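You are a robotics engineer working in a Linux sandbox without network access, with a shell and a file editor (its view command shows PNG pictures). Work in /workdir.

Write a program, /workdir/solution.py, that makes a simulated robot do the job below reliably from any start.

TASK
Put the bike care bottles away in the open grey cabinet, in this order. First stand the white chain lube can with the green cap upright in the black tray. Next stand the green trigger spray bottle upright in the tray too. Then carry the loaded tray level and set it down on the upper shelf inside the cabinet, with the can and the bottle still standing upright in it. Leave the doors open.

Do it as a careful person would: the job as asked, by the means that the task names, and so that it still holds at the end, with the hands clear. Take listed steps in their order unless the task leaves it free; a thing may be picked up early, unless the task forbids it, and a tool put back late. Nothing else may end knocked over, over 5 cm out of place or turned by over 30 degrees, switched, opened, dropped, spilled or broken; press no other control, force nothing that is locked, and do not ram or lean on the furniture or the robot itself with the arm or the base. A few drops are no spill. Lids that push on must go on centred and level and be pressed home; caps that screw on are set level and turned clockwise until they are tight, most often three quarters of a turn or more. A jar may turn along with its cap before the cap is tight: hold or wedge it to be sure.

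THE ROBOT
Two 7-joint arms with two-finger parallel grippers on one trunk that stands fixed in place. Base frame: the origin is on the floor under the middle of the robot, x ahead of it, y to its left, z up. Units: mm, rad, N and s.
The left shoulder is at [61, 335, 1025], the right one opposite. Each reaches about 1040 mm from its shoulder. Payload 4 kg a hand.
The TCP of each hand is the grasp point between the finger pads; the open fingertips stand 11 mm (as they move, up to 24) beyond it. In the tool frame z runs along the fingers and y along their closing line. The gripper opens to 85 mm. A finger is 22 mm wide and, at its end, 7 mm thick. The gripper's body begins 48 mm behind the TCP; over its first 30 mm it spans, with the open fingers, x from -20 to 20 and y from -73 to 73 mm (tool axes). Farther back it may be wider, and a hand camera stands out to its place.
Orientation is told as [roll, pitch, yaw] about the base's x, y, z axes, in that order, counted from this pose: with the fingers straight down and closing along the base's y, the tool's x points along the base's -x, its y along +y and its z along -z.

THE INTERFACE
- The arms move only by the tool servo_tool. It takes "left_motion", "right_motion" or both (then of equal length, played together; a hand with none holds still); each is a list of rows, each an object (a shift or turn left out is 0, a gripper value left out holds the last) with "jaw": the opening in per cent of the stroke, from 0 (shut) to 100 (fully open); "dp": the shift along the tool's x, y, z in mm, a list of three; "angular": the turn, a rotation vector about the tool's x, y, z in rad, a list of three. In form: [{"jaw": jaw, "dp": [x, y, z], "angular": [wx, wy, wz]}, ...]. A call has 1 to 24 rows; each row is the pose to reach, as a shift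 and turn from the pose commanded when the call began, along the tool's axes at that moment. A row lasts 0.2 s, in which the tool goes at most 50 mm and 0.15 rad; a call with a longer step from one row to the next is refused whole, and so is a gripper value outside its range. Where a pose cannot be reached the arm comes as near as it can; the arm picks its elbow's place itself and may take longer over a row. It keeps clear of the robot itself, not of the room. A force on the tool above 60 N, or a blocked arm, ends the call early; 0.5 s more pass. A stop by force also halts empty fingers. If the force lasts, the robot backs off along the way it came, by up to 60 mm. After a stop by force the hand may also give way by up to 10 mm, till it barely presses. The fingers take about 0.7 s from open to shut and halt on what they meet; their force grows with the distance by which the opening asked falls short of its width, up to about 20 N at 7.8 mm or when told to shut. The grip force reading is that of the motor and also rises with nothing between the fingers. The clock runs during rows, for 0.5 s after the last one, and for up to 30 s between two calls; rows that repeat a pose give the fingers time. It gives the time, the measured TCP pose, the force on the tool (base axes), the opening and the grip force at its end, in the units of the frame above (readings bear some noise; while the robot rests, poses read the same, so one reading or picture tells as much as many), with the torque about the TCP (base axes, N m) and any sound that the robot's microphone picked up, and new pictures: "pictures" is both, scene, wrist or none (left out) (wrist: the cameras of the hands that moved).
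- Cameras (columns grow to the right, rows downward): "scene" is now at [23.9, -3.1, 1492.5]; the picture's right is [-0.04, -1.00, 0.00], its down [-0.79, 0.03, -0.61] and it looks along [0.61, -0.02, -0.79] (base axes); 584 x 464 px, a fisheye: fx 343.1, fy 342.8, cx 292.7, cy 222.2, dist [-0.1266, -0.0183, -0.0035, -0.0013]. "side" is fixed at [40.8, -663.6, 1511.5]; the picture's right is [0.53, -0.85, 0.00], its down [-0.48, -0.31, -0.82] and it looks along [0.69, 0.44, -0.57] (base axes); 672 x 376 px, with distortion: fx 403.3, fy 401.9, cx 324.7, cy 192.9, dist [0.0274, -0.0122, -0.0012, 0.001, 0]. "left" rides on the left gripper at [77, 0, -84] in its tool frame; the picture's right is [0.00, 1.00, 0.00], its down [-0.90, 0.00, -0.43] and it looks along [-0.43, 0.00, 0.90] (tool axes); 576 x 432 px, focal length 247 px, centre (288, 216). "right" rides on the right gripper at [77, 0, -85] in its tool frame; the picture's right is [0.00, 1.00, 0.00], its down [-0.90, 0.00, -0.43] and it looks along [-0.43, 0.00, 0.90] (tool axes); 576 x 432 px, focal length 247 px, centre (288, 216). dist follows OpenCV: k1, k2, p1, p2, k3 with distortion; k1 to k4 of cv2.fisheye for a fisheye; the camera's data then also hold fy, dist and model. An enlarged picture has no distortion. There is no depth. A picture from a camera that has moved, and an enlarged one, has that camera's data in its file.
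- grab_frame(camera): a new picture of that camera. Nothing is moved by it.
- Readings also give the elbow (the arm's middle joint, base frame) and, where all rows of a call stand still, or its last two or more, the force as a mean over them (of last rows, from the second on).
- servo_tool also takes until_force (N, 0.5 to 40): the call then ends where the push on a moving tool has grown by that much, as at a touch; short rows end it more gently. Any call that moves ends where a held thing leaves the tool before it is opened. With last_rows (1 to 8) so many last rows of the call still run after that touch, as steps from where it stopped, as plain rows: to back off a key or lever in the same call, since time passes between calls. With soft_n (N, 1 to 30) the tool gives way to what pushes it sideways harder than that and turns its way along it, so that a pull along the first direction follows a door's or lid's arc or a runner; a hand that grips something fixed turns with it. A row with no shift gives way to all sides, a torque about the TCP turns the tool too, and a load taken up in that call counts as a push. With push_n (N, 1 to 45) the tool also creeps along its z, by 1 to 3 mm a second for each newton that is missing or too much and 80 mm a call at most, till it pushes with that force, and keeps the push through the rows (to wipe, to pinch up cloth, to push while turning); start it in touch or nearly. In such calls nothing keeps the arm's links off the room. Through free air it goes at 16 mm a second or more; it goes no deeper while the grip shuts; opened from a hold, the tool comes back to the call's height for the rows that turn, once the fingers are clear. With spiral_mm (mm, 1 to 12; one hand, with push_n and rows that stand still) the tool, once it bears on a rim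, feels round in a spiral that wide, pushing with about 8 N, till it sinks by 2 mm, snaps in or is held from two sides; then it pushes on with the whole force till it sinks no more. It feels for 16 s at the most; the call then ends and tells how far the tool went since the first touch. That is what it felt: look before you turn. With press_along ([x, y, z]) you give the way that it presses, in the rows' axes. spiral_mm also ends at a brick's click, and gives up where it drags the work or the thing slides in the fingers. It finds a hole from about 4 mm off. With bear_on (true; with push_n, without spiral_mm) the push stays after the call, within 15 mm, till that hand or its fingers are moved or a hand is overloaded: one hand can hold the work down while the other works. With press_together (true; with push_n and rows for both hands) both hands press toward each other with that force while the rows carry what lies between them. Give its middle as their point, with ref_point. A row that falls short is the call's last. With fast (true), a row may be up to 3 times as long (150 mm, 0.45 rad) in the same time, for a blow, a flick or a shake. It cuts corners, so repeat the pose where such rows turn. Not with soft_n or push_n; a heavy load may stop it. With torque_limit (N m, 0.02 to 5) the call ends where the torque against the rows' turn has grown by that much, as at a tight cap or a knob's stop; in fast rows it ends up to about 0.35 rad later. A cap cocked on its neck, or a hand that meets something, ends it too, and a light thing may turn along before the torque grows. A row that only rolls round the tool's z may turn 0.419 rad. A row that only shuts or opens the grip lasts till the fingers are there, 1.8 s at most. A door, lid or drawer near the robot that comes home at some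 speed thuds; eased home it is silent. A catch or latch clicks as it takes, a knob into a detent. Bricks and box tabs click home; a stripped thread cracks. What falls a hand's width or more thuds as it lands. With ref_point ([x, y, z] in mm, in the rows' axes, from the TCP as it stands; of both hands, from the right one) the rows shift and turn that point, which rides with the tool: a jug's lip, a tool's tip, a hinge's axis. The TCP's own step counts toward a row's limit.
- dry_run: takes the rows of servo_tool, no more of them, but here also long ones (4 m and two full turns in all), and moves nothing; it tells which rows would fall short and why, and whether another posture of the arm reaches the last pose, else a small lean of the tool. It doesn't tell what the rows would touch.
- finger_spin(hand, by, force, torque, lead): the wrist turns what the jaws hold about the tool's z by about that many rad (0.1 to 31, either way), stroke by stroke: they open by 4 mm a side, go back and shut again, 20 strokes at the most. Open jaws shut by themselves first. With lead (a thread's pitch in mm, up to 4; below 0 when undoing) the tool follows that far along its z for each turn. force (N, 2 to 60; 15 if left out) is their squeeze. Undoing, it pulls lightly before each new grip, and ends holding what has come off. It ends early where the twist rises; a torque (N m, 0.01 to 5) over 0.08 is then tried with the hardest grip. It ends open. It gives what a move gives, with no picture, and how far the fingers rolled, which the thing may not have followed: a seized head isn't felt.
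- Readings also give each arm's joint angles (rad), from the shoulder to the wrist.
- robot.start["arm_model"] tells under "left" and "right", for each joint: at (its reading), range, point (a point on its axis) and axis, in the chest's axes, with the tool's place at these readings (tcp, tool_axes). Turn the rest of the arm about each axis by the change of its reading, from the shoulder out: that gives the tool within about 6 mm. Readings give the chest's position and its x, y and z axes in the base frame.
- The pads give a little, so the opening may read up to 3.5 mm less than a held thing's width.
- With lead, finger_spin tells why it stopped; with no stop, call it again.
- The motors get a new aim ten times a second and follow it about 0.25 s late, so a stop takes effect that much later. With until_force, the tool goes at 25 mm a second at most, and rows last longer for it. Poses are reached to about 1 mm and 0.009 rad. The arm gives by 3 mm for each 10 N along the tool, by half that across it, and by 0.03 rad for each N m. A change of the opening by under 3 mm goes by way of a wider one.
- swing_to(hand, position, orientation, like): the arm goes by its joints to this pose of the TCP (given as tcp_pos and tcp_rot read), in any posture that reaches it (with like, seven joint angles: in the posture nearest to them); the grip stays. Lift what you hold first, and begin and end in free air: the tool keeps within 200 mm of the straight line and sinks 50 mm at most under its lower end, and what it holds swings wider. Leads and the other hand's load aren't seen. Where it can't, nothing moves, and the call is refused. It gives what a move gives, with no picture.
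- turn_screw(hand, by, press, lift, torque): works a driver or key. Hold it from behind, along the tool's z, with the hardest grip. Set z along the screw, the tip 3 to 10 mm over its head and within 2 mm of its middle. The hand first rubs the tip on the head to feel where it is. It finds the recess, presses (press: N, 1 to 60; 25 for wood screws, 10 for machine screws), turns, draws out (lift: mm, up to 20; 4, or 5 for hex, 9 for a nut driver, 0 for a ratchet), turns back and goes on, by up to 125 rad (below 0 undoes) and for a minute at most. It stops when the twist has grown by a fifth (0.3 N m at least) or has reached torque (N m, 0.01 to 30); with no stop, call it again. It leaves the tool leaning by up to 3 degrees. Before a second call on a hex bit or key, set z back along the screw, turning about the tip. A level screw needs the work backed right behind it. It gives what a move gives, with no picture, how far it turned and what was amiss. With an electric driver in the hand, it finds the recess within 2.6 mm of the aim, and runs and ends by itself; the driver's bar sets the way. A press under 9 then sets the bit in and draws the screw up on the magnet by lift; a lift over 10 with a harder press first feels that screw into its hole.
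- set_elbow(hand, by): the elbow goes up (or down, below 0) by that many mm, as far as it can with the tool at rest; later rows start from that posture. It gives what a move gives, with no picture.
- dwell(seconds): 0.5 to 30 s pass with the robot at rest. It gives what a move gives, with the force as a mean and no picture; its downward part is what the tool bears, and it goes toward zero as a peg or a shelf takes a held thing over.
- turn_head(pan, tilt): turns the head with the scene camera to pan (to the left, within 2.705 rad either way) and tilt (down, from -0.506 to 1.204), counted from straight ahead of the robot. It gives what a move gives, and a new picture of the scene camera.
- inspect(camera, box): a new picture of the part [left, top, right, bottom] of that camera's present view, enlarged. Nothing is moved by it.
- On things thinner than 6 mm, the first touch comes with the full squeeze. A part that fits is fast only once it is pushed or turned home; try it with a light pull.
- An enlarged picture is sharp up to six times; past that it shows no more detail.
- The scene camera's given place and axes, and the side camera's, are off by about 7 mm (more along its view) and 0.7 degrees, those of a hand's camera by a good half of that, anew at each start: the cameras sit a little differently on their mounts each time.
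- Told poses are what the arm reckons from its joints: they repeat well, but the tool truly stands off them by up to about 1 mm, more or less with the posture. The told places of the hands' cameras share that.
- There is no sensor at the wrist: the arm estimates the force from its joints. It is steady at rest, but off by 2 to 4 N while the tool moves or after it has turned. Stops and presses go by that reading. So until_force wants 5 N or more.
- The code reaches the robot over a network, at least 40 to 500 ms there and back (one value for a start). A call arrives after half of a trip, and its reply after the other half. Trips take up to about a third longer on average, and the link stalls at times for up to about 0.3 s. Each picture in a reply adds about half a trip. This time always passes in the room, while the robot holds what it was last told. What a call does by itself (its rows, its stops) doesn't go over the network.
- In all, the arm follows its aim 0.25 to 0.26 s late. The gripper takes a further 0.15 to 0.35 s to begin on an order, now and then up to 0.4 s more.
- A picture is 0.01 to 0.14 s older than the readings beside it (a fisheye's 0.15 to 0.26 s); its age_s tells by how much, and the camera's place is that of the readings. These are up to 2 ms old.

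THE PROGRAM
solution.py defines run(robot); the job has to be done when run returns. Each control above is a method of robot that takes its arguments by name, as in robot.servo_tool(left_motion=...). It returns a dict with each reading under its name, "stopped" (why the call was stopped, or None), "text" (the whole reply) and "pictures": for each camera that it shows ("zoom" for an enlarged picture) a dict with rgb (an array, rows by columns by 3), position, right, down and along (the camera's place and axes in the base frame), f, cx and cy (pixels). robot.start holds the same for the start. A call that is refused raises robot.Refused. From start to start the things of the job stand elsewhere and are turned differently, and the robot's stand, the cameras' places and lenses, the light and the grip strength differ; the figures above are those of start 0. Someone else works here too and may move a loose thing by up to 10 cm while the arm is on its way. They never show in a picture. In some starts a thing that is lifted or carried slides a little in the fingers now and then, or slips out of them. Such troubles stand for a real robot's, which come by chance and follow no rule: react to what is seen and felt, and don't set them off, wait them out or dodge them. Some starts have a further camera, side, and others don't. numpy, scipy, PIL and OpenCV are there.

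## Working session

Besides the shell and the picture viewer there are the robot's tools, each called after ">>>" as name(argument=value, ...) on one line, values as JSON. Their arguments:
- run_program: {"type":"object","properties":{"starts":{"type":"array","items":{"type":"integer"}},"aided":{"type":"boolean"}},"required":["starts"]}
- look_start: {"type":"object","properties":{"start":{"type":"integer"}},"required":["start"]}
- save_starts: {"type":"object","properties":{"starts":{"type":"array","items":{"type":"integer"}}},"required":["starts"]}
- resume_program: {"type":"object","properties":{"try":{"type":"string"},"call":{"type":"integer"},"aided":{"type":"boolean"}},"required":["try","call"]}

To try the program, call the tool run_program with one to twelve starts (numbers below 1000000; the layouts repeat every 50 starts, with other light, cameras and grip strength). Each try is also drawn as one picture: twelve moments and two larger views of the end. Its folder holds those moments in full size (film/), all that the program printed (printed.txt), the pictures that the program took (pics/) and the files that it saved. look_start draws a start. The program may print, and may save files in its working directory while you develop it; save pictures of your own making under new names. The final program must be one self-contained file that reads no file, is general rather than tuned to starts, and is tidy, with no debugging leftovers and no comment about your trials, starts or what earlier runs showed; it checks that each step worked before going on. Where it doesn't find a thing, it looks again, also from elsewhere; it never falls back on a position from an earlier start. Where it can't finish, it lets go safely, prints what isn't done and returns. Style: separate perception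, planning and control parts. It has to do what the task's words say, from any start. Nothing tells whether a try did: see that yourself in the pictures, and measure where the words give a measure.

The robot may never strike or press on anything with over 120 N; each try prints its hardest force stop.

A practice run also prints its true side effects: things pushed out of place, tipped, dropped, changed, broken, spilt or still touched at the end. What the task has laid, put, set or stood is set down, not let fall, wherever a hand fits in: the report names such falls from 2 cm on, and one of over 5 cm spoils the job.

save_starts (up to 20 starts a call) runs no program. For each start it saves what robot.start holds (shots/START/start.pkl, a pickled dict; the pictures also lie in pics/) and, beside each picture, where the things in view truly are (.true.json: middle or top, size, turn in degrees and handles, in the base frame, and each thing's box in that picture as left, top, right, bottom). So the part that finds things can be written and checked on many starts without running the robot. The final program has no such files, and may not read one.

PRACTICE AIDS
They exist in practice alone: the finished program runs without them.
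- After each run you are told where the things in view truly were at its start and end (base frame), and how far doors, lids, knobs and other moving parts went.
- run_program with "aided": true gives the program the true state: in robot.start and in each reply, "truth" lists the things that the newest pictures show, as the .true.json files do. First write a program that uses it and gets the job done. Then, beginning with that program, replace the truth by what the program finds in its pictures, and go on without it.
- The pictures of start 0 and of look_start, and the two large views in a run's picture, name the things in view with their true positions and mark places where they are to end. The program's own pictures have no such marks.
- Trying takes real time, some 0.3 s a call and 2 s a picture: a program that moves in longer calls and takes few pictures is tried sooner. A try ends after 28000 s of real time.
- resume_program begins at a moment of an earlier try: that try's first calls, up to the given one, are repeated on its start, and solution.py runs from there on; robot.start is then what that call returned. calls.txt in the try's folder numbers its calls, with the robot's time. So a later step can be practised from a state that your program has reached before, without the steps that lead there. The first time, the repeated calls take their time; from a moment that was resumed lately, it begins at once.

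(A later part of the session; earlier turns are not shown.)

```bash
cd /workdir && wc -l src/*.py dev/*.py && cat src/a_head.py
```

```text
   331 src/a_head.py
   339 src/b_sight.py
   498 src/c_plan.py
   100 src/d_control.py
   295 src/e_job.py
   114 dev/base.py
    16 dev/e1.py
    55 dev/e2.py
    24 dev/e3.py
    14 dev/e4.py
    23 dev/e5.py
    13 dev/e6.py
    68 dev/job1.py
    42 dev/replay.py
    18 dev/tr.py
    48 dev/truthsight.py
  1998 total
"""Stand the lube can and the spray bottle in the tray, then carry the tray to the upper shelf.

The empty tray is first set lengthwise near the front of the cabinet's top. The can goes into its
far half and the bottle into its near half, and both hands pinch its long walls for the carry.

Parts: shapes, perception, planning, control, job. Units are mm, rad and N; a pose is a 4 x 4
matrix in the base frame, and most geometry works on whole stacks of poses at once.
"""
import itertools
from collections import namedtuple

import cv2
import numpy as np
from scipy.linalg import block_diag
from scipy.spatial.transform import Rotation

# ======================================================================================
# Geometry and the shapes of things
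# ======================================================================================

SIDES = ("left", "right")
DEG = np.pi / 180
STROKE = 85.0
TOOL_DOWN = np.diag([-1.0, 1.0, -1.0])      # the tool's axes at orientation [0, 0, 0]

# Cabinet frame: on the floor under the middle of the top's front edge, x into the cabinet.
TOP_Z, TOP_THICK, TOP_DEPTH, TOP_HALF = 900.0, 19.0, 460.0, 375.0
SHELF_Z, SHELF_FRONT, SHELF_HALF = 482.0, 32.0, 345.0
DOOR_HINGE, DOOR_WIDTH, DOOR_SPLAY, DOOR_Z = (-8.0, 345.0), 335.0, 15 * DEG, 878.0

# Frames of the loose things: the middle of the foot, z up. The tray's x runs along its long
# side; the bottle's x points the way of its nozzle.
TRAY_HALF, TRAY_HEIGHT, TRAY_FLOOR = (100.0, 85.0), 34.0, 4.0
TRAY_WALL, WALL_SLOPE = (92.0, 77.0), 7.5 * DEG       # where the walls are pinched, and their lean
CAN_RADIUS, CAN_HEIGHT, CAP_Z = 33.0, 176.0, 130.0
BOTTLE_HEIGHT = 225.0
WEIGHT = {"can": 4.0, "bottle": 5.5, "tray": 2.2}
FLOOR_HALF, CAN_SEAT = (88.0, 73.0), 47.0           # the tray's floor, and where the can goes on its x axis


class Failure(Exception):
    """The job cannot be taken any further."""


class Setback(Exception):
    """A step went wrong; the job goes on from what is seen next."""


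def shift(x=0.0, y=0.0, z=0.0):
    x, y, z = np.broadcast_arrays(x, y, z)
    pose = np.tile(np.eye(4), x.shape + (1, 1))
    pose[..., :3, 3] = np.stack([x, y, z], -1)
    return pose


def turn(axis, angle):
    """Rotation about the axis 'x', 'y' or 'z'."""
    angle = np.asarray(angle, float)
    i, j = {"x": (1, 2), "y": (2, 0), "z": (0, 1)}[axis]
    pose = np.tile(np.eye(4), angle.shape + (1, 1))
    pose[..., i, i] = pose[..., j, j] = np.cos(angle)
    pose[..., j, i], pose[..., i, j] = np.sin(angle), -np.sin(angle)
    return pose


def placed(x, y, z, yaw=0.0):
    return shift(x, y, z) @ turn("z", yaw)


def from_parts(position, rotation):
    pose = shift(*np.moveaxis(np.asarray(position, float), -1, 0))
    pose[..., :3, :3] = rotation
    return pose


def inverse(pose):
    return np.linalg.inv(pose)


def origin(pose):
    return pose[..., :3, 3]


def yaw_of(pose):
    return np.arctan2(pose[..., 1, 0], pose[..., 0, 0])


def tilt_of(pose):
    return np.arccos(np.clip(pose[..., 2, 2], -1, 1))


def wrapped(angle, period=2 * np.pi):
    return (angle + period / 2) % period - period / 2


def length(vector):
    return np.linalg.norm(vector, axis=-1)


def unit(vector):
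    return vector / (length(vector)[..., None] + 1e-12)


def carried(pose, points):
    """Points (P, 3) of the pose's frame, in the outer frame."""
    return np.asarray(points, float) @ np.swapaxes(pose[..., :3, :3], -1, -2) + pose[..., None, :3, 3]


def rotation_vector(pose):
    rotations = Rotation.from_matrix(pose[..., :3, :3].reshape(-1, 3, 3))
    return rotations.as_rotvec().reshape(pose.shape[:-2] + (3,))


def displacement(move, spin):
    """The pose that is shifted by move and turned by the rotation vector spin."""
    spin = np.asarray(spin, float)
    matrices = Rotation.from_rotvec(spin.reshape(-1, 3)).as_matrix()
    return from_parts(move, matrices.reshape(spin.shape[:-1] + (3, 3)))


def gap(a, b):
    """The distance and the angle between two poses."""
    step = inverse(a) @ b
    return length(origin(step)), length(rotation_vector(step))


def between(a, b, fractions):
    """Poses at these fractions of the straight way from a to b, along a new first axis."""
    step = inverse(a) @ b
    return a @ displacement(np.multiply.outer(fractions, origin(step)),
                            np.multiply.outer(fractions, rotation_vector(step)))


def raised(pose, height):
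    return shift(0, 0, height) @ pose


def at_height(pose, height):
    return raised(pose, height - pose[..., 2, 3])


def pointing(azimuth, dip):
    """The tool's fingers toward an azimuth, dip below level, with its camera on top."""
    return turn("z", azimuth) @ turn("y", np.pi / 2 + np.asarray(dip)) @ turn("z", np.pi)


def grid(*axes):
    """Every combination of the values, as one flat array for each axis."""
    return [a.ravel() for a in np.meshgrid(*axes, indexing="ij")]


def best_first(scores, count):
    return np.argsort(-scores, kind="stable")[:count]


def prism(frame, x, y, z, radius=0.0):
    """A box over these ranges of a frame, its upright edges rounded: (pose, half sizes, radius)."""
    ranges = np.array([x, y, z], float)
    return frame @ shift(*ranges.mean(1)), np.abs(ranges[:, 1] - ranges[:, 0]) / 2, radius


def door_frame(sign):
    """A door's hinge in the cabinet frame, x along the door; sign is +1 for the left one."""
    return placed(DOOR_HINGE[0], sign * DOOR_HINGE[1], 0, np.pi - sign * DOOR_SPLAY)


def furniture_prisms(cabinet):
    """The cabinet, the wall behind it and the room that the tool chest beside it takes up."""
    depth, width = (0, TOP_DEPTH), (-TOP_HALF, TOP_HALF)
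    prisms = [prism(cabinet, depth, width, (TOP_Z - TOP_THICK, TOP_Z)),
              prism(cabinet, (SHELF_FRONT, TOP_DEPTH), width, (0, SHELF_Z)),
              prism(cabinet, (TOP_DEPTH + 5, 900), (-2000, 2000), (0, 2500)),
              prism(cabinet, (-50, TOP_DEPTH), (465, 1250), (0, 965)),
              prism(cabinet, (160, 345), (575, 765), (965, 1235))]
    for sign in (1, -1):
        prisms.append(prism(cabinet, depth, (sign * (SHELF_HALF + 5), sign * TOP_HALF), (0, TOP_Z)))
        prisms.append(prism(cabinet @ door_frame(sign), (0, DOOR_WIDTH), (-12, 12), (0, DOOR_Z + 2)))
    return prisms


def thing_prisms(name, pose):
    if name == "tray":
        x, y = TRAY_HALF
        return [prism(pose, (-x, x), (-y, y), (0, TRAY_HEIGHT), 10)]
    if name == "can":
        span = (-CAN_RADIUS, CAN_RADIUS)
        return [prism(pose, span, span, (0, CAN_HEIGHT), CAN_RADIUS)]
    return [prism(pose, (-40, 40), (-26, 26), (0, 105), 24),
            prism(pose, (-29, 29), (-21, 21), (105, 135), 20),
            prism(pose, (-16, 46), (-16, 16), (135, 190), 14),
            prism(pose, (-41, 58), (-12, 12), (181, BOTTLE_HEIGHT))]


def thing_balls(name):
    """Balls (x, y, z, radius) that fill a thing, in its own frame."""
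    if name == "tray":
        x, y = np.array(TRAY_HALF) - 15
        ring = [(u * x, v * y) for u in np.linspace(-1, 1, 7) for v in np.linspace(-1, 1, 6)
                if max(abs(u), abs(v)) == 1]
        return np.array([(u, v, 17, 17) for u, v in ring])
    if name == "can":
        return np.array([(0, 0, z, CAN_RADIUS) for z in (33, 70, 107, 144)])
    return np.array([(x, 0, z, 26) for x in (-14, 14) for z in (26, 55, 82)]
                    + [(0, 0, 120, 23), (0, 0, 160, 17), (40, 0, 170, 12)]
                    + [(x, 0, 208, 17) for x in (-25, 0, 22, 44)], float)


def fingertip_reach(opening):
    """How far the fingertips stand beyond the TCP at an opening."""
    return 24 - 57 * (1 - np.sqrt(1 - ((opening / 2 - 5) / 57) ** 2))


def hand_balls(opening):
    """Balls (x, y, z, radius) that fill the gripper and its cameras, in the tool frame."""
    tip, half = fingertip_reach(opening), opening / 2
    knee = np.array([half + 19, tip - 48, 16])
    knuckle = np.array([53 + opening / 12, -68 - opening / 3, 15])
    finger = [(half + 6, tip - 11, 12), (half + 8, tip - 30, 14), knee, (knee + knuckle) / 2, knuckle]
    balls = [(0, sign * y, z, r) for y, z, r in finger for sign in (1, -1)]
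    balls += [(0, 0, -70, 22), (0, 24, -86, 24), (0, -24, -86, 24), (0, 0, -122, 39),
              (84, 0, -103, 20), (55, 0, -115, 12), (-43, 0, -97, 17), (-43, 0, -116, 17)]
    balls += [(60, y, -159, 23) for y in (-28, 0, 28)]
    return np.array(balls, float)


class Arm:
    """Kinematics of one arm. Joint angles come in stacks (..., 7)."""

    def __init__(self, start, side):
        model = start["arm_model"][side]
        chest = from_parts(start["chest position"], np.array(start["chest axes"]).T)
        self.reading = np.array(model["at"])
        self.low, self.high = np.array(model["range"]).T
        self.points = carried(chest, model["point"])
        self.axes = unit(np.array(model["axis"]) @ chest[:3, :3].T)
        tool_axes = Rotation.from_matrix(np.array(model["tool_axes"]).T).as_matrix()
        self.tool = chest @ from_parts(model["tcp"], tool_axes)
        self.twists = np.zeros((7, 4, 4))
        self.twists[:, :3, :3] = np.cross(np.eye(3), self.axes[:, None])
        self.twists[:, :3, 3] = np.cross(self.points, self.axes)
        self.upright, points, axes = self.forward(np.zeros(7))
        self.roll_signs = np.sign(axes[::2, 2])
        self.shoulder = np.append(points[0, :2], points[1, 2])
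        self.upper, self.fore, self.hand = np.diff(np.append(points[1::2, 2], self.upright[2, 3]))

    def forward(self, joints):
        """The tool's pose, and a point on each joint's axis with its direction."""
        change = (np.asarray(joints) - self.reading)[..., None, None]
        frames = np.eye(4) + np.sin(change) * self.twists + (1 - np.cos(change)) * (self.twists @ self.twists)
        for i in range(1, 7):
            frames[..., i, :, :] = frames[..., i - 1, :, :] @ frames[..., i, :, :]
        turns = frames[..., :3, :3]
        points = (turns @ self.points[..., None])[..., 0] + origin(frames)
        return frames[..., 6, :, :] @ self.tool, points, (turns @ self.axes[..., None])[..., 0]

    def track(self, joints, target, rounds):
        """The least change of the joints that meets the target, and whether it does."""
        for remaining in range(rounds, -1, -1):
            tool, points, axes = self.forward(joints)
            spin = np.cross(tool[..., :3, :3], target[..., :3, :3], axis=-2).sum(-1) / 2
            error = np.concatenate([(origin(target) - origin(tool)) / 300, spin], -1)
            if not remaining:
                return joints, length(error) < 0.005
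            columns = np.concatenate([np.cross(axes, origin(tool)[..., None, :] - points) / 300, axes], -1)
            gram = np.swapaxes(columns, -1, -2) @ columns + 1e-3 * np.eye(6)
            step = (columns @ np.linalg.solve(gram, error[..., None]))[..., 0]
            joints = np.clip(joints + np.clip(step, -0.4, 0.4), self.low, self.high)

    def wrist_reach(self, tool):
        """The vector from the shoulder to the wrist."""
        return origin(tool) - self.hand * tool[..., :3, 2] - self.shoulder

    def postures(self, targets, swivels=np.arange(-100, 101, 20) * DEG):
        """Postures for a stack of targets: the index of each one's target, and its joints."""
        reach = length(self.wrist_reach(targets))
        within = np.flatnonzero((reach > 200) & (reach < self.upper + self.fore - 3))
        index, swivel, flip = grid(within, swivels, [1, -1])
        wrist, reach = self.wrist_reach(targets)[index], reach[index, None]
        line = wrist / reach
        across = unit(np.cross(line, [0, 0, 1]))
        out = np.cos(swivel)[:, None] * np.cross(across, line) + np.sin(swivel)[:, None] * across
        along = (self.upper ** 2 - self.fore ** 2 + reach ** 2) / (2 * reach)
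        elbow = along * line + np.sqrt(self.upper ** 2 - along ** 2) * out
        upper, fore = unit(elbow), unit(wrist - elbow)
        bend_axis = unit(np.cross(upper, fore))
        shoulder_turn = np.stack([np.cross(bend_axis, upper), bend_axis, upper], -1)
        fore_turn = np.stack([np.cross(bend_axis, fore), bend_axis, fore], -1)
        wrist_turn = np.swapaxes(fore_turn, 1, 2) @ targets[index, :3, :3] @ self.upright[:3, :3].T
        joints = np.column_stack([*self.roll_pitch_roll(shoulder_turn, 1), np.arccos((upper * fore).sum(1)),
                                  *self.roll_pitch_roll(wrist_turn, flip)])
        joints[:, ::2] *= self.roll_signs
        keep = self.slack(joints) > 0
        joints, met = self.track(joints[keep], targets[index[keep]], 4)
        return index[keep][met], joints[met]

    @staticmethod
    def roll_pitch_roll(matrix, sign):
        """Angles about z, y and z that make up the rotation, the middle one with this sign."""
        return (np.arctan2(sign * matrix[:, 1, 2], sign * matrix[:, 0, 2]),
                sign * np.arccos(np.clip(matrix[:, 2, 2], -1, 1)),
                np.arctan2(sign * matrix[:, 2, 1], -sign * matrix[:, 2, 0]))

    def slack(self, joints):
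        """How far the posture is from the nearest joint limit, or from a stretched elbow."""
        room = np.minimum(joints - self.low, self.high - joints).min(-1)
        return np.minimum(room, joints[..., 3] - 0.22)

    def shoulder_torque(self, joints, load):
        """The torque (N m) with which the shoulder holds up the arm and a load in the hand."""
        tool, points, axes = self.forward(joints)
        weights = ((19.4, points[..., 3, :]), (19.9, points[..., 5, :]), (10.4 + load, origin(tool)))
        moment = sum(weight * (place - self.shoulder) for weight, place in weights)
        return np.abs(np.cross(moment, axes[..., 1, :])[..., 2]) / 1000

    def balls(self, joints, opening):
        """Centres and radii of balls that fill the arm, from the upper arm out to the hand."""
        tool, points, _ = self.forward(joints)
        weights = np.zeros((len(LINK_BALLS), 7))
        for row, (joint, fraction, _) in zip(weights, LINK_BALLS):
            row[joint], row[min(joint + 2, 6)] = 1 - fraction, fraction
        hand = hand_balls(opening)
        return (np.concatenate([weights @ points, carried(tool, hand[:, :3])], -2),
                np.concatenate([[radius for _, _, radius in LINK_BALLS], hand[:, 3]]))


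# Balls along the links: the joint that a link starts at, the fraction of its length, the radius.
LINK_BALLS = ([(1, f, 50) for f in (0.2, 0.35, 0.5, 0.65, 0.8)] + [(1, 0.92, 58), (3, 0.0, 60)]
              + [(3, f, r) for f, r in ((0.17, 54), (0.34, 46), (0.5, 42), (0.66, 42), (0.83, 48))]
              + [(5, f, r) for f, r in ((0.0, 52), (0.22, 46), (0.45, 41), (0.68, 40), (0.9, 40))])
UPPER_ARM_BALLS, FINGER_BALLS = 7, 10
```

```bash
cd /workdir && cat src/b_sight.py
```

```text
# ======================================================================================
# Perception
# ======================================================================================
# Each thing is a set of edges. Those on its outline are sought in the pictures of all three
# cameras, and one least-squares fit gives the things' poses and the errors of the cameras' mounts.

CAMERAS = ("scene", *SIDES)
LASTING = (*CAMERAS, "cabinet")                 # what is known about these is kept from look to look
# How the inside of an outline differs from the outside, and a clear step in each of these cues.
# The cabinet's paint is a bluish grey, against which the tray is dark and yellowish.
GREEN, ORANGE, LIGHT, BLUISH, DRAB = range(5)
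CONTRAST = (22.0, 30.0, 0.15, 0.05, 0.3)
SURE, FOUND = 0.62, 0.42                        # shares of an outline that are seen where they should be

# Standard deviations of poses: shifts along their x, y and z, then turns about them.
MOUNT_ERROR = {"scene": (5, 5, 10, 0.012, 0.012, 0.012), **dict.fromkeys(SIDES, (2.5, 2.5, 5, 0.007, 0.007, 0.007))}
MOUNT_DRIFT = {"scene": (0.2, 0.2, 0.2, 2e-4, 2e-4, 2e-4), **dict.fromkeys(SIDES, (0.3, 0.3, 0.3, 6e-4, 6e-4, 6e-4))}
CABINET_ERROR, CABINET_DRIFT = (40, 40, 0.5, 1e-4, 1e-4, 0.1), (0.1, 0.1, 0, 0, 0, 1e-4)
STANDING_ERROR, HELD_ERROR = (30, 30, 1.0, 0.004, 0.004, 0.5), (3, 3, 10, 0.04, 0.04, 0.15)

Edges = namedtuple("Edges", "points first second cues")       # first, second: normals of the faces that meet
Outline = namedtuple("Outline", "points pixels normals scale cues")     # scale: pixels to a mm


def joined(*parts):
    return Edges(*map(np.concatenate, zip(*parts)))


def solid(cue, rings, power=2.0, count=40):
    """The edges of a mesh through superellipses, each given as (z, middle's x, half length, half width)."""
    rings = np.array(rings, float)
    heights = np.union1d(rings[:, 0], np.arange(rings[0, 0], rings[-1, 0], 6.0))
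    z, x, a, b = (np.interp(heights, rings[:, 0], column)[:, None] for column in rings.T)
    angle = np.linspace(0, 2 * np.pi, count, endpoint=False)
    radius = (np.abs(np.cos(angle)) ** power + np.abs(np.sin(angle)) ** power) ** (-1 / power)
    corners = np.stack(np.broadcast_arrays(x + a * radius * np.cos(angle), b * radius * np.sin(angle), z), -1)
    following = np.roll(corners, -1, 1)
    faces = unit(np.cross(following[:-1] - corners[1:], following[1:] - corners[:-1]))
    lid = np.zeros_like(faces[:1]) + [0, 0, 1]
    points, first, second = (np.concatenate(pair).reshape(-1, 3) for pair in (
        ((corners + following) / 2, (corners[:-1] + corners[1:]) / 2),
        (np.concatenate([-lid, faces]), np.roll(faces, 1, 1)),
        (np.concatenate([faces, lid]), faces)))
    return Edges(points, first, second, np.full(len(points), cue))


def border(cue, start, end, outward, count):
    """A straight edge of a thin plate."""
    points = np.linspace(start, end, 2 * count + 1)[1::2]
    face = np.zeros_like(points) + unit(np.cross(np.subtract(end, start), outward))
    lip = 0.05 * unit(np.array(outward, float))
    return Edges(points, lip + face, lip - face, np.full(count, cue))


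def cabinet_edges():
    """The rim of the top and the front of the upper shelf."""
    parts = [border(LIGHT, (x, -SHELF_HALF, z - TOP_THICK), (x, SHELF_HALF, z - TOP_THICK), (-1, 0, -1), count)
             for x, z, count in ((0, TOP_Z, 40), (SHELF_FRONT, SHELF_Z, 20))]
    parts += [border(BLUISH, (0, y, TOP_Z), (TOP_DEPTH, y, TOP_Z), (0, y, 0), 24) for y in (-TOP_HALF, TOP_HALF)]
    parts += [border(BLUISH, (TOP_DEPTH, -TOP_HALF, TOP_Z), (TOP_DEPTH, TOP_HALF, TOP_Z), (1, 0, 0), 30)]
    return joined(*parts)


def pad_edges():
    """The light flanks of the fully open finger pads, in the tool frame."""
    x, near, far, parts = 11.3, -26.3, 8.0, []
    for sign in (1, -1):
        inner, outer = sign * 43.85, sign * 49.2
        parts += [border(LIGHT, (x, inner, near), (x, inner, far), (0, -sign, 0), 12),
                  border(LIGHT, (x, outer, near), (x, outer, -2), (0, sign, 0), 10),
                  border(LIGHT, (x, inner, near), (x, outer, near), (0, 0, -1), 5)]
    return joined(*parts)


def bottle_edges():
    """The green body, less its labels and its joint to the collar, and the orange collar, trigger and nozzle."""
    body = solid(GREEN, [(0, 0, 35, 21), (4, 0, 40.5, 26), (75, 0, 40.7, 26), (87, 0, 38.4, 24.3), (103, 0, 30.4, 20),
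                         (118, 0, 22.8, 17.7), (132, 0, 15.6, 14.8), (140, 0, 12.6, 12.6), (160, 0, 12.3, 12.3)], 2.2)
    x, _, z = body.points.T
    bare = (z < 158) & ((z > 66) | (np.abs(x) > 34))
    return joined(Edges(*(a[bare] for a in body)),
                  solid(ORANGE, [(163, 0, 16, 16), (180, 0, 16, 16)], count=20),
                  solid(ORANGE, [(156, 34, 3, 5), (175, 38, 5, 6), (198, 38, 6, 6)], 4, 12),
                  solid(ORANGE, [(206, 51, 7, 7.5), (221, 51, 7, 7.5)], 4, 16))


EDGES = {
    "cabinet": cabinet_edges(), "pads": pad_edges(), "bottle": bottle_edges(),
    "tray": solid(DRAB, [(0, 0, 90, 75), (TRAY_HEIGHT - 2, 0, *TRAY_HALF), (TRAY_HEIGHT, 0, *TRAY_HALF)], 16, 80),
    "can": solid(GREEN, [(CAP_Z, 0, 32.7, 32.7), (170, 0, 32.2, 32.2), (174, 0, 31, 31), (CAN_HEIGHT, 0, 27, 27)])}
YAWS = {"tray": np.arange(0, 180, 6) * DEG, "can": np.zeros(1), "bottle": np.arange(0, 360, 20) * DEG}


def blocked(eye, points, balls, prisms):
    """Whether a ball (x, y, z, radius) or a prism stands between the eye and each point."""
    distance = length(points - eye)
    offsets = balls[:, :3] - eye
    along = (points - eye) / distance[:, None] @ offsets.T
    aside = (offsets ** 2).sum(1) - along ** 2
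    hidden = ((aside < balls[:, 3] ** 2) & (along > balls[:, 3]) & (along < distance[:, None] + 10)).any(1)
    for pose, half, _ in prisms:
        start, *ends = carried(inverse(pose), [eye, *points])
        crossings = (np.array([3 - half, half - 3])[:, None] - start) / (np.array(ends) - start + 1e-9)
        entry, leaving = crossings.min(0).max(-1), crossings.max(0).min(-1)
        hidden |= (entry < leaving) & (entry > 0) & (entry < 1 - 20 / distance)
    return hidden


class View:
    """One picture, and the place from which it was taken."""

    def __init__(self, camera, picture, mounts):
        self.camera, self.mounts = camera, mounts
        axes = Rotation.from_matrix(np.array([picture[key] for key in ("right", "down", "along")]).T)
        self.told = from_parts(picture["position"], axes.as_matrix())
        self.focal = np.array([picture["f"], picture.get("fy", picture["f"])])
        self.centre = np.array([picture["cx"], picture["cy"]])
        self.fisheye = picture["dist"] if picture.get("model") == "fisheye" else None
        self.size = np.array(picture["rgb"].shape[1::-1])
        rgb = cv2.GaussianBlur(picture["rgb"].astype(np.float32), (0, 0), 0.7)
        self.rgb = rgb
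        red, green, blue = np.moveaxis(rgb, -1, 0)
        light = np.log(rgb.mean(-1) + 15)
        tint = np.log(blue + 15) - light
        usual = np.median(tint[light > 3.5])
        bluish = 1.5 * np.clip(tint - usual, -0.1, 0.1)
        cues = (np.maximum(green - np.maximum(red, blue), 0), np.maximum(np.minimum(red - green, green - blue), 0),
                light, bluish, -5 * bluish - 0.5 * light)
        self.cues = [np.float32(cue / contrast) for cue, contrast in zip(cues, CONTRAST)]

    @property
    def pose(self):
        return self.told @ self.mounts[self.camera]

    def project(self, points):
        local = (points - origin(self.pose)) @ self.pose[:3, :3]
        if self.fisheye is None:
            return local[..., :2] / np.maximum(local[..., 2:], 1.0) * self.focal + self.centre
        angle = np.arctan2(length(local[..., :2]), local[..., 2])
        bent = angle * np.polyval([*self.fisheye[::-1], 1], np.minimum(angle, 1.3) ** 2)
        return unit(local[..., :2]) * bent[..., None] * self.focal + self.centre

    def contains(self, pixels):
        return ((pixels > 4) & (pixels < self.size - 5)).all(-1)

    def sample(self, pixels, cues):
        """The cue of each outline point, at pixels (K, N, 2)."""
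        values = np.zeros(pixels.shape[:-1])
        for cue in np.unique(cues):
            values[:, cues == cue] = cv2.remap(self.cues[cue], np.float32(pixels[:, cues == cue]), None,
                                               cv2.INTER_LINEAR, borderMode=cv2.BORDER_REPLICATE)
        return values

    def outline(self, edges, pose, balls=np.zeros((0, 4)), prisms=()):
        """The points of a thing's outline that are in the picture and not hidden."""
        eye = origin(self.pose)
        toward = carried(inverse(pose), [eye]) - edges.points
        first, second = (edges.first * toward).sum(1), (edges.second * toward).sum(1)
        on = first * second < 0
        normals = unit(np.abs(second[on, None]) * edges.first[on] + np.abs(first[on, None]) * edges.second[on])
        points, normals = carried(pose, edges.points[on]), normals @ pose[:3, :3].T
        pixels = self.project(points)
        tangents = unit(self.project(points + np.cross(normals, unit(points - eye))) - pixels)
        across = tangents[:, ::-1] * [1, -1]
        scale = ((self.project(points + normals) - pixels) * across).sum(1)
        shown = self.contains(pixels) & ((points - eye) @ self.pose[:3, 2] > 20) & ~blocked(eye, points, balls, prisms)
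        return Outline(*(a[shown] for a in (points, pixels, across * np.sign(scale)[:, None], np.abs(scale), edges.cues[on])))

    def agreement(self, outline, margin, pixels=None):
        """How well each outline point has its cue on the inside and not on the outside, 1 at best."""
        pixels = outline.pixels[None] if pixels is None else pixels
        if not len(outline.cues):
            return np.zeros(pixels.shape[:-1])
        offset = outline.normals * np.maximum(margin * outline.scale, 2.0)[:, None]
        step = self.sample(pixels - offset, outline.cues) - self.sample(pixels + offset, outline.cues)
        return np.clip(step, -0.5, 1) * self.contains(pixels)

    def edge_offsets(self, outline, reach):
        """How far outward (px) the likeliest edge lies from each outline point, and how clear it is."""
        marks = np.arange(-12, 13)
        stride = np.maximum(reach * outline.scale, 4.0) / 10
        line = outline.pixels + marks[:, None, None] * stride[:, None] * outline.normals
        profile = np.mean([self.sample(line + side * outline.normals[:, ::-1] * [1, -1], outline.cues)
                           for side in (-1.5, 0, 1.5)], 0)
        step = np.maximum(profile[:-4] - profile[4:], 0)
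        best = (np.sqrt(step) * np.exp(-(marks[2:-2, None] / 11) ** 2)).argmax(0)
        near = np.abs(np.arange(len(step))[:, None] - best) <= 3
        peak = (step * near).max(0)
        weights = near * np.maximum(step - 0.6 * peak, 0)
        return marks[2:-2] @ weights / (weights.sum(0) + 1e-9) * stride, np.clip(2 * peak - 0.4, 0, 1)

    def slopes(self, outline, frame):
        """How far each outline point moves outward (px) with the six small motions of a frame."""
        moved = self.project(outline.points[:, None] + frame[:3, :3].T) - outline.pixels[:, None]
        along = (moved * outline.normals[:, None]).sum(-1)
        return np.hstack([along, np.cross(carried(inverse(frame), outline.points), along)])


def pose_error(reference, pose):
    step = inverse(reference) @ pose
    return np.concatenate([origin(step), rotation_vector(step)])


class Sight:
    """Knows where the things are. things holds their poses, and is the guess for the next look."""

    def __init__(self, driver):
        self.driver = driver
        self.things, self.clutter = {}, []
        self.mounts = dict.fromkeys(CAMERAS, np.eye(4))
        self.known = dict(self.mounts)
        self.covariance = np.diag(np.concatenate([*map(MOUNT_ERROR.get, CAMERAS), CABINET_ERROR]) ** 2)
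        self.views, self.pads_found = {}, set()

    def robot_balls(self):
        driver = self.driver
        return np.vstack([np.column_stack(driver.arms[side].balls(driver.joints(side), driver.opening(side)))
                          for side in SIDES]) + [0, 0, 0, 2]

    def outlines(self, name, pose):
        """A thing's outline in each view, less what the robot, the furniture and other things hide."""
        balls = [self.balls] + [np.column_stack([carried(self.things[other], thing_balls(other)[:, :3]),
                                                 thing_balls(other)[:, 3] + 2])
                                for other in WEIGHT if other != name and other in self.things]
        prisms = furniture_prisms(self.things["cabinet"])
        return [(view, view.outline(EDGES[name], pose, np.vstack(balls), prisms)) for view in self.views.values()]

    def evidence(self, name, pose, margin):
        return np.concatenate([view.agreement(outline, margin)[0] for view, outline in self.outlines(name, pose)])

    def support(self, name):
        scores = self.evidence(name, self.things[name], 2.0) if name in self.things else []
        return np.sum(scores) / (len(scores) + 6)

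    def best_shift(self, name, pose, shifts, margin, views=None):
        """The pose after the one of these shifts at which the outline agrees best, and its score."""
        scores = 0
        for view in views or self.views.values():
            outline = view.outline(EDGES[name], pose)
            outline = Outline(*(a[::len(outline.cues) // 60 + 1] for a in outline))
            scores += view.agreement(outline, margin, view.project(outline.points + shifts[:, None])).sum(1)
        return shift(*shifts[scores.argmax()]) @ pose, scores.max()

    def likeliest(self, name, poses, margin):
        return max(poses, key=lambda pose: (self.evidence(name, pose, margin) - 0.3).sum())

    def search_top(self, name):
        """The likeliest pose of a thing that stands anywhere on the cabinet's top."""
        cabinet, steps = self.things["cabinet"], np.arange(-72, 73, 8)
        shifts = origin(shift(*grid(steps, steps))) @ cabinet[:3, :3].T
        found = []
        for x, y in zip(*grid([80, 230, 380], [-300, -150, 0, 150, 300])):
            tries = [self.best_shift(name, cabinet @ placed(x, y, TOP_Z, yaw), shifts, 6.0) for yaw in YAWS[name]]
            found.append(max(tries, key=lambda pair: pair[1])[0])
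        return self.likeliest(name, found, 5.0)

    def search_slide(self, name):
        """The likeliest pose of a held thing that may have slid down in the fingers."""
        pose = self.things[name]
        drops = np.arange(0, max(pose[2, 3] - TOP_Z, 0) + 4, 3.0)
        return self.likeliest(name, raised(pose, -drops), 3.0)

    def search_pads(self, side):
        """Move a hand's camera on its mount till it sees the finger pads where they are."""
        view, tool = self.views[side], self.driver.pose(side)
        steps = np.linspace(-1, 1, 21)
        shifts = origin(shift(*grid(10 * steps, 10 * steps, 18 * steps))) @ view.pose[:3, :3].T
        seeming, _ = self.best_shift("pads", tool, shifts, 1.2, [view])
        if view.agreement(view.outline(EDGES["pads"], seeming), 1.2).mean() > 0.85:
            self.mounts[side] = inverse(view.told) @ tool @ inverse(seeming) @ view.pose
            self.pads_found.add(side)

    def fit(self, held, reaches):
        """Adjust all poses to the edges within each reach (mm) in turn; returns their covariance."""
        names = [*LASTING, *(name for name in WEIGHT if name in self.things)]
        stores = [self.mounts if name in CAMERAS else self.things for name in names]
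        expected = [self.known[name] if name in LASTING else self.expected[name] for name in names]
        errors = [HELD_ERROR if name in held else STANDING_ERROR for name in names[len(LASTING):]]
        prior = block_diag(np.linalg.inv(self.covariance), *(np.diag(np.power(e, -2.0)) for e in errors))
        for reach in reaches:
            slopes, offsets, weights, scales = self.measure(names, reach)
            off = np.concatenate([pose_error(pose, store[name]) for pose, store, name in zip(expected, stores, names)])
            change = np.zeros(len(prior))
            for width in (2.0, 0.5, 0.3, 0.2):
                tolerance = np.maximum(reach * scales, 4.0) * width
                weighted = slopes.T * weights / (1 + ((offsets - slopes @ change) / tolerance) ** 2) ** 2
                information = prior + weighted @ slopes
                change = np.linalg.solve(information, weighted @ offsets - prior @ off)
            for store, name, step in zip(stores, names, change.reshape(-1, 6)):
                store[name] = store[name] @ displacement(step[:3], step[3:])
        return np.linalg.inv(information)

    def measure(self, names, reach):
        """For each outline point: its slopes by all poses, its edge's offset, a weight, and its scale."""
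        sightings = [(name, view, outline) for name in names[len(CAMERAS):]
                     for view, outline in self.outlines(name, self.things[name])]
        sightings += [("pads", self.views[side], self.views[side].outline(EDGES["pads"], self.driver.pose(side)))
                      for side in self.open_sides() & self.pads_found]
        rows = []
        for name, view, outline in sightings:
            count = len(outline.cues)
            if count:
                slopes = np.zeros((count, len(names), 6))
                slopes[:, names.index(view.camera)] = -view.slopes(outline, view.pose)
                if name != "pads":
                    slopes[:, names.index(name)] = view.slopes(outline, self.things[name])
                offsets, clear = view.edge_offsets(outline, 2.0 if name == "pads" else reach)
                variance = 0.6 ** 2 + ((0.2 if name == "pads" else 0.8) * outline.scale) ** 2
                rows.append((slopes.reshape(count, -1), offsets, clear / variance / (1 + count / 25), outline.scale))
        return [np.concatenate(column) for column in zip(*rows)]

    def open_sides(self):
        return {side for side in SIDES if side in self.views and self.driver.opening(side) > STROKE - 1.5}

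    def digest(self, pictures, held=()):
        self.views = {camera: View(camera, picture, self.mounts) for camera, picture in pictures.items()}
        self.balls = self.robot_balls()
        for side in self.open_sides() - self.pads_found:
            self.search_pads(side)
        for name in held:
            self.things[name] = self.search_slide(name)
        self.expected = dict(self.things)
        unsure = np.sqrt(self.covariance.diagonal()[:3].sum()) > 8
        covariance = self.fit(held, (30, 22, 15, 10, 6, 4, 3) if unsure else (10, 6, 4, 3))
        missing = []
        for name in ("bottle", "can", "tray"):
            if name not in held and self.support(name) < SURE:
                found = self.search_top(name)
                if name in self.things:
                    found = self.likeliest(name, [self.things[name], found], 4.0)
                if found is not self.things.get(name):
                    self.things[name] = self.expected[name] = found
                    covariance = self.fit(held, (14, 10, 6, 4, 3))
            if self.support(name) < FOUND:
                missing.append(name)
        drift = np.concatenate([*map(MOUNT_DRIFT.get, CAMERAS), CABINET_DRIFT])
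        self.covariance = covariance[:len(drift), :len(drift)] + np.diag(drift ** 2)
        self.known = {**self.mounts, "cabinet": self.things["cabinet"]}
        return missing
```

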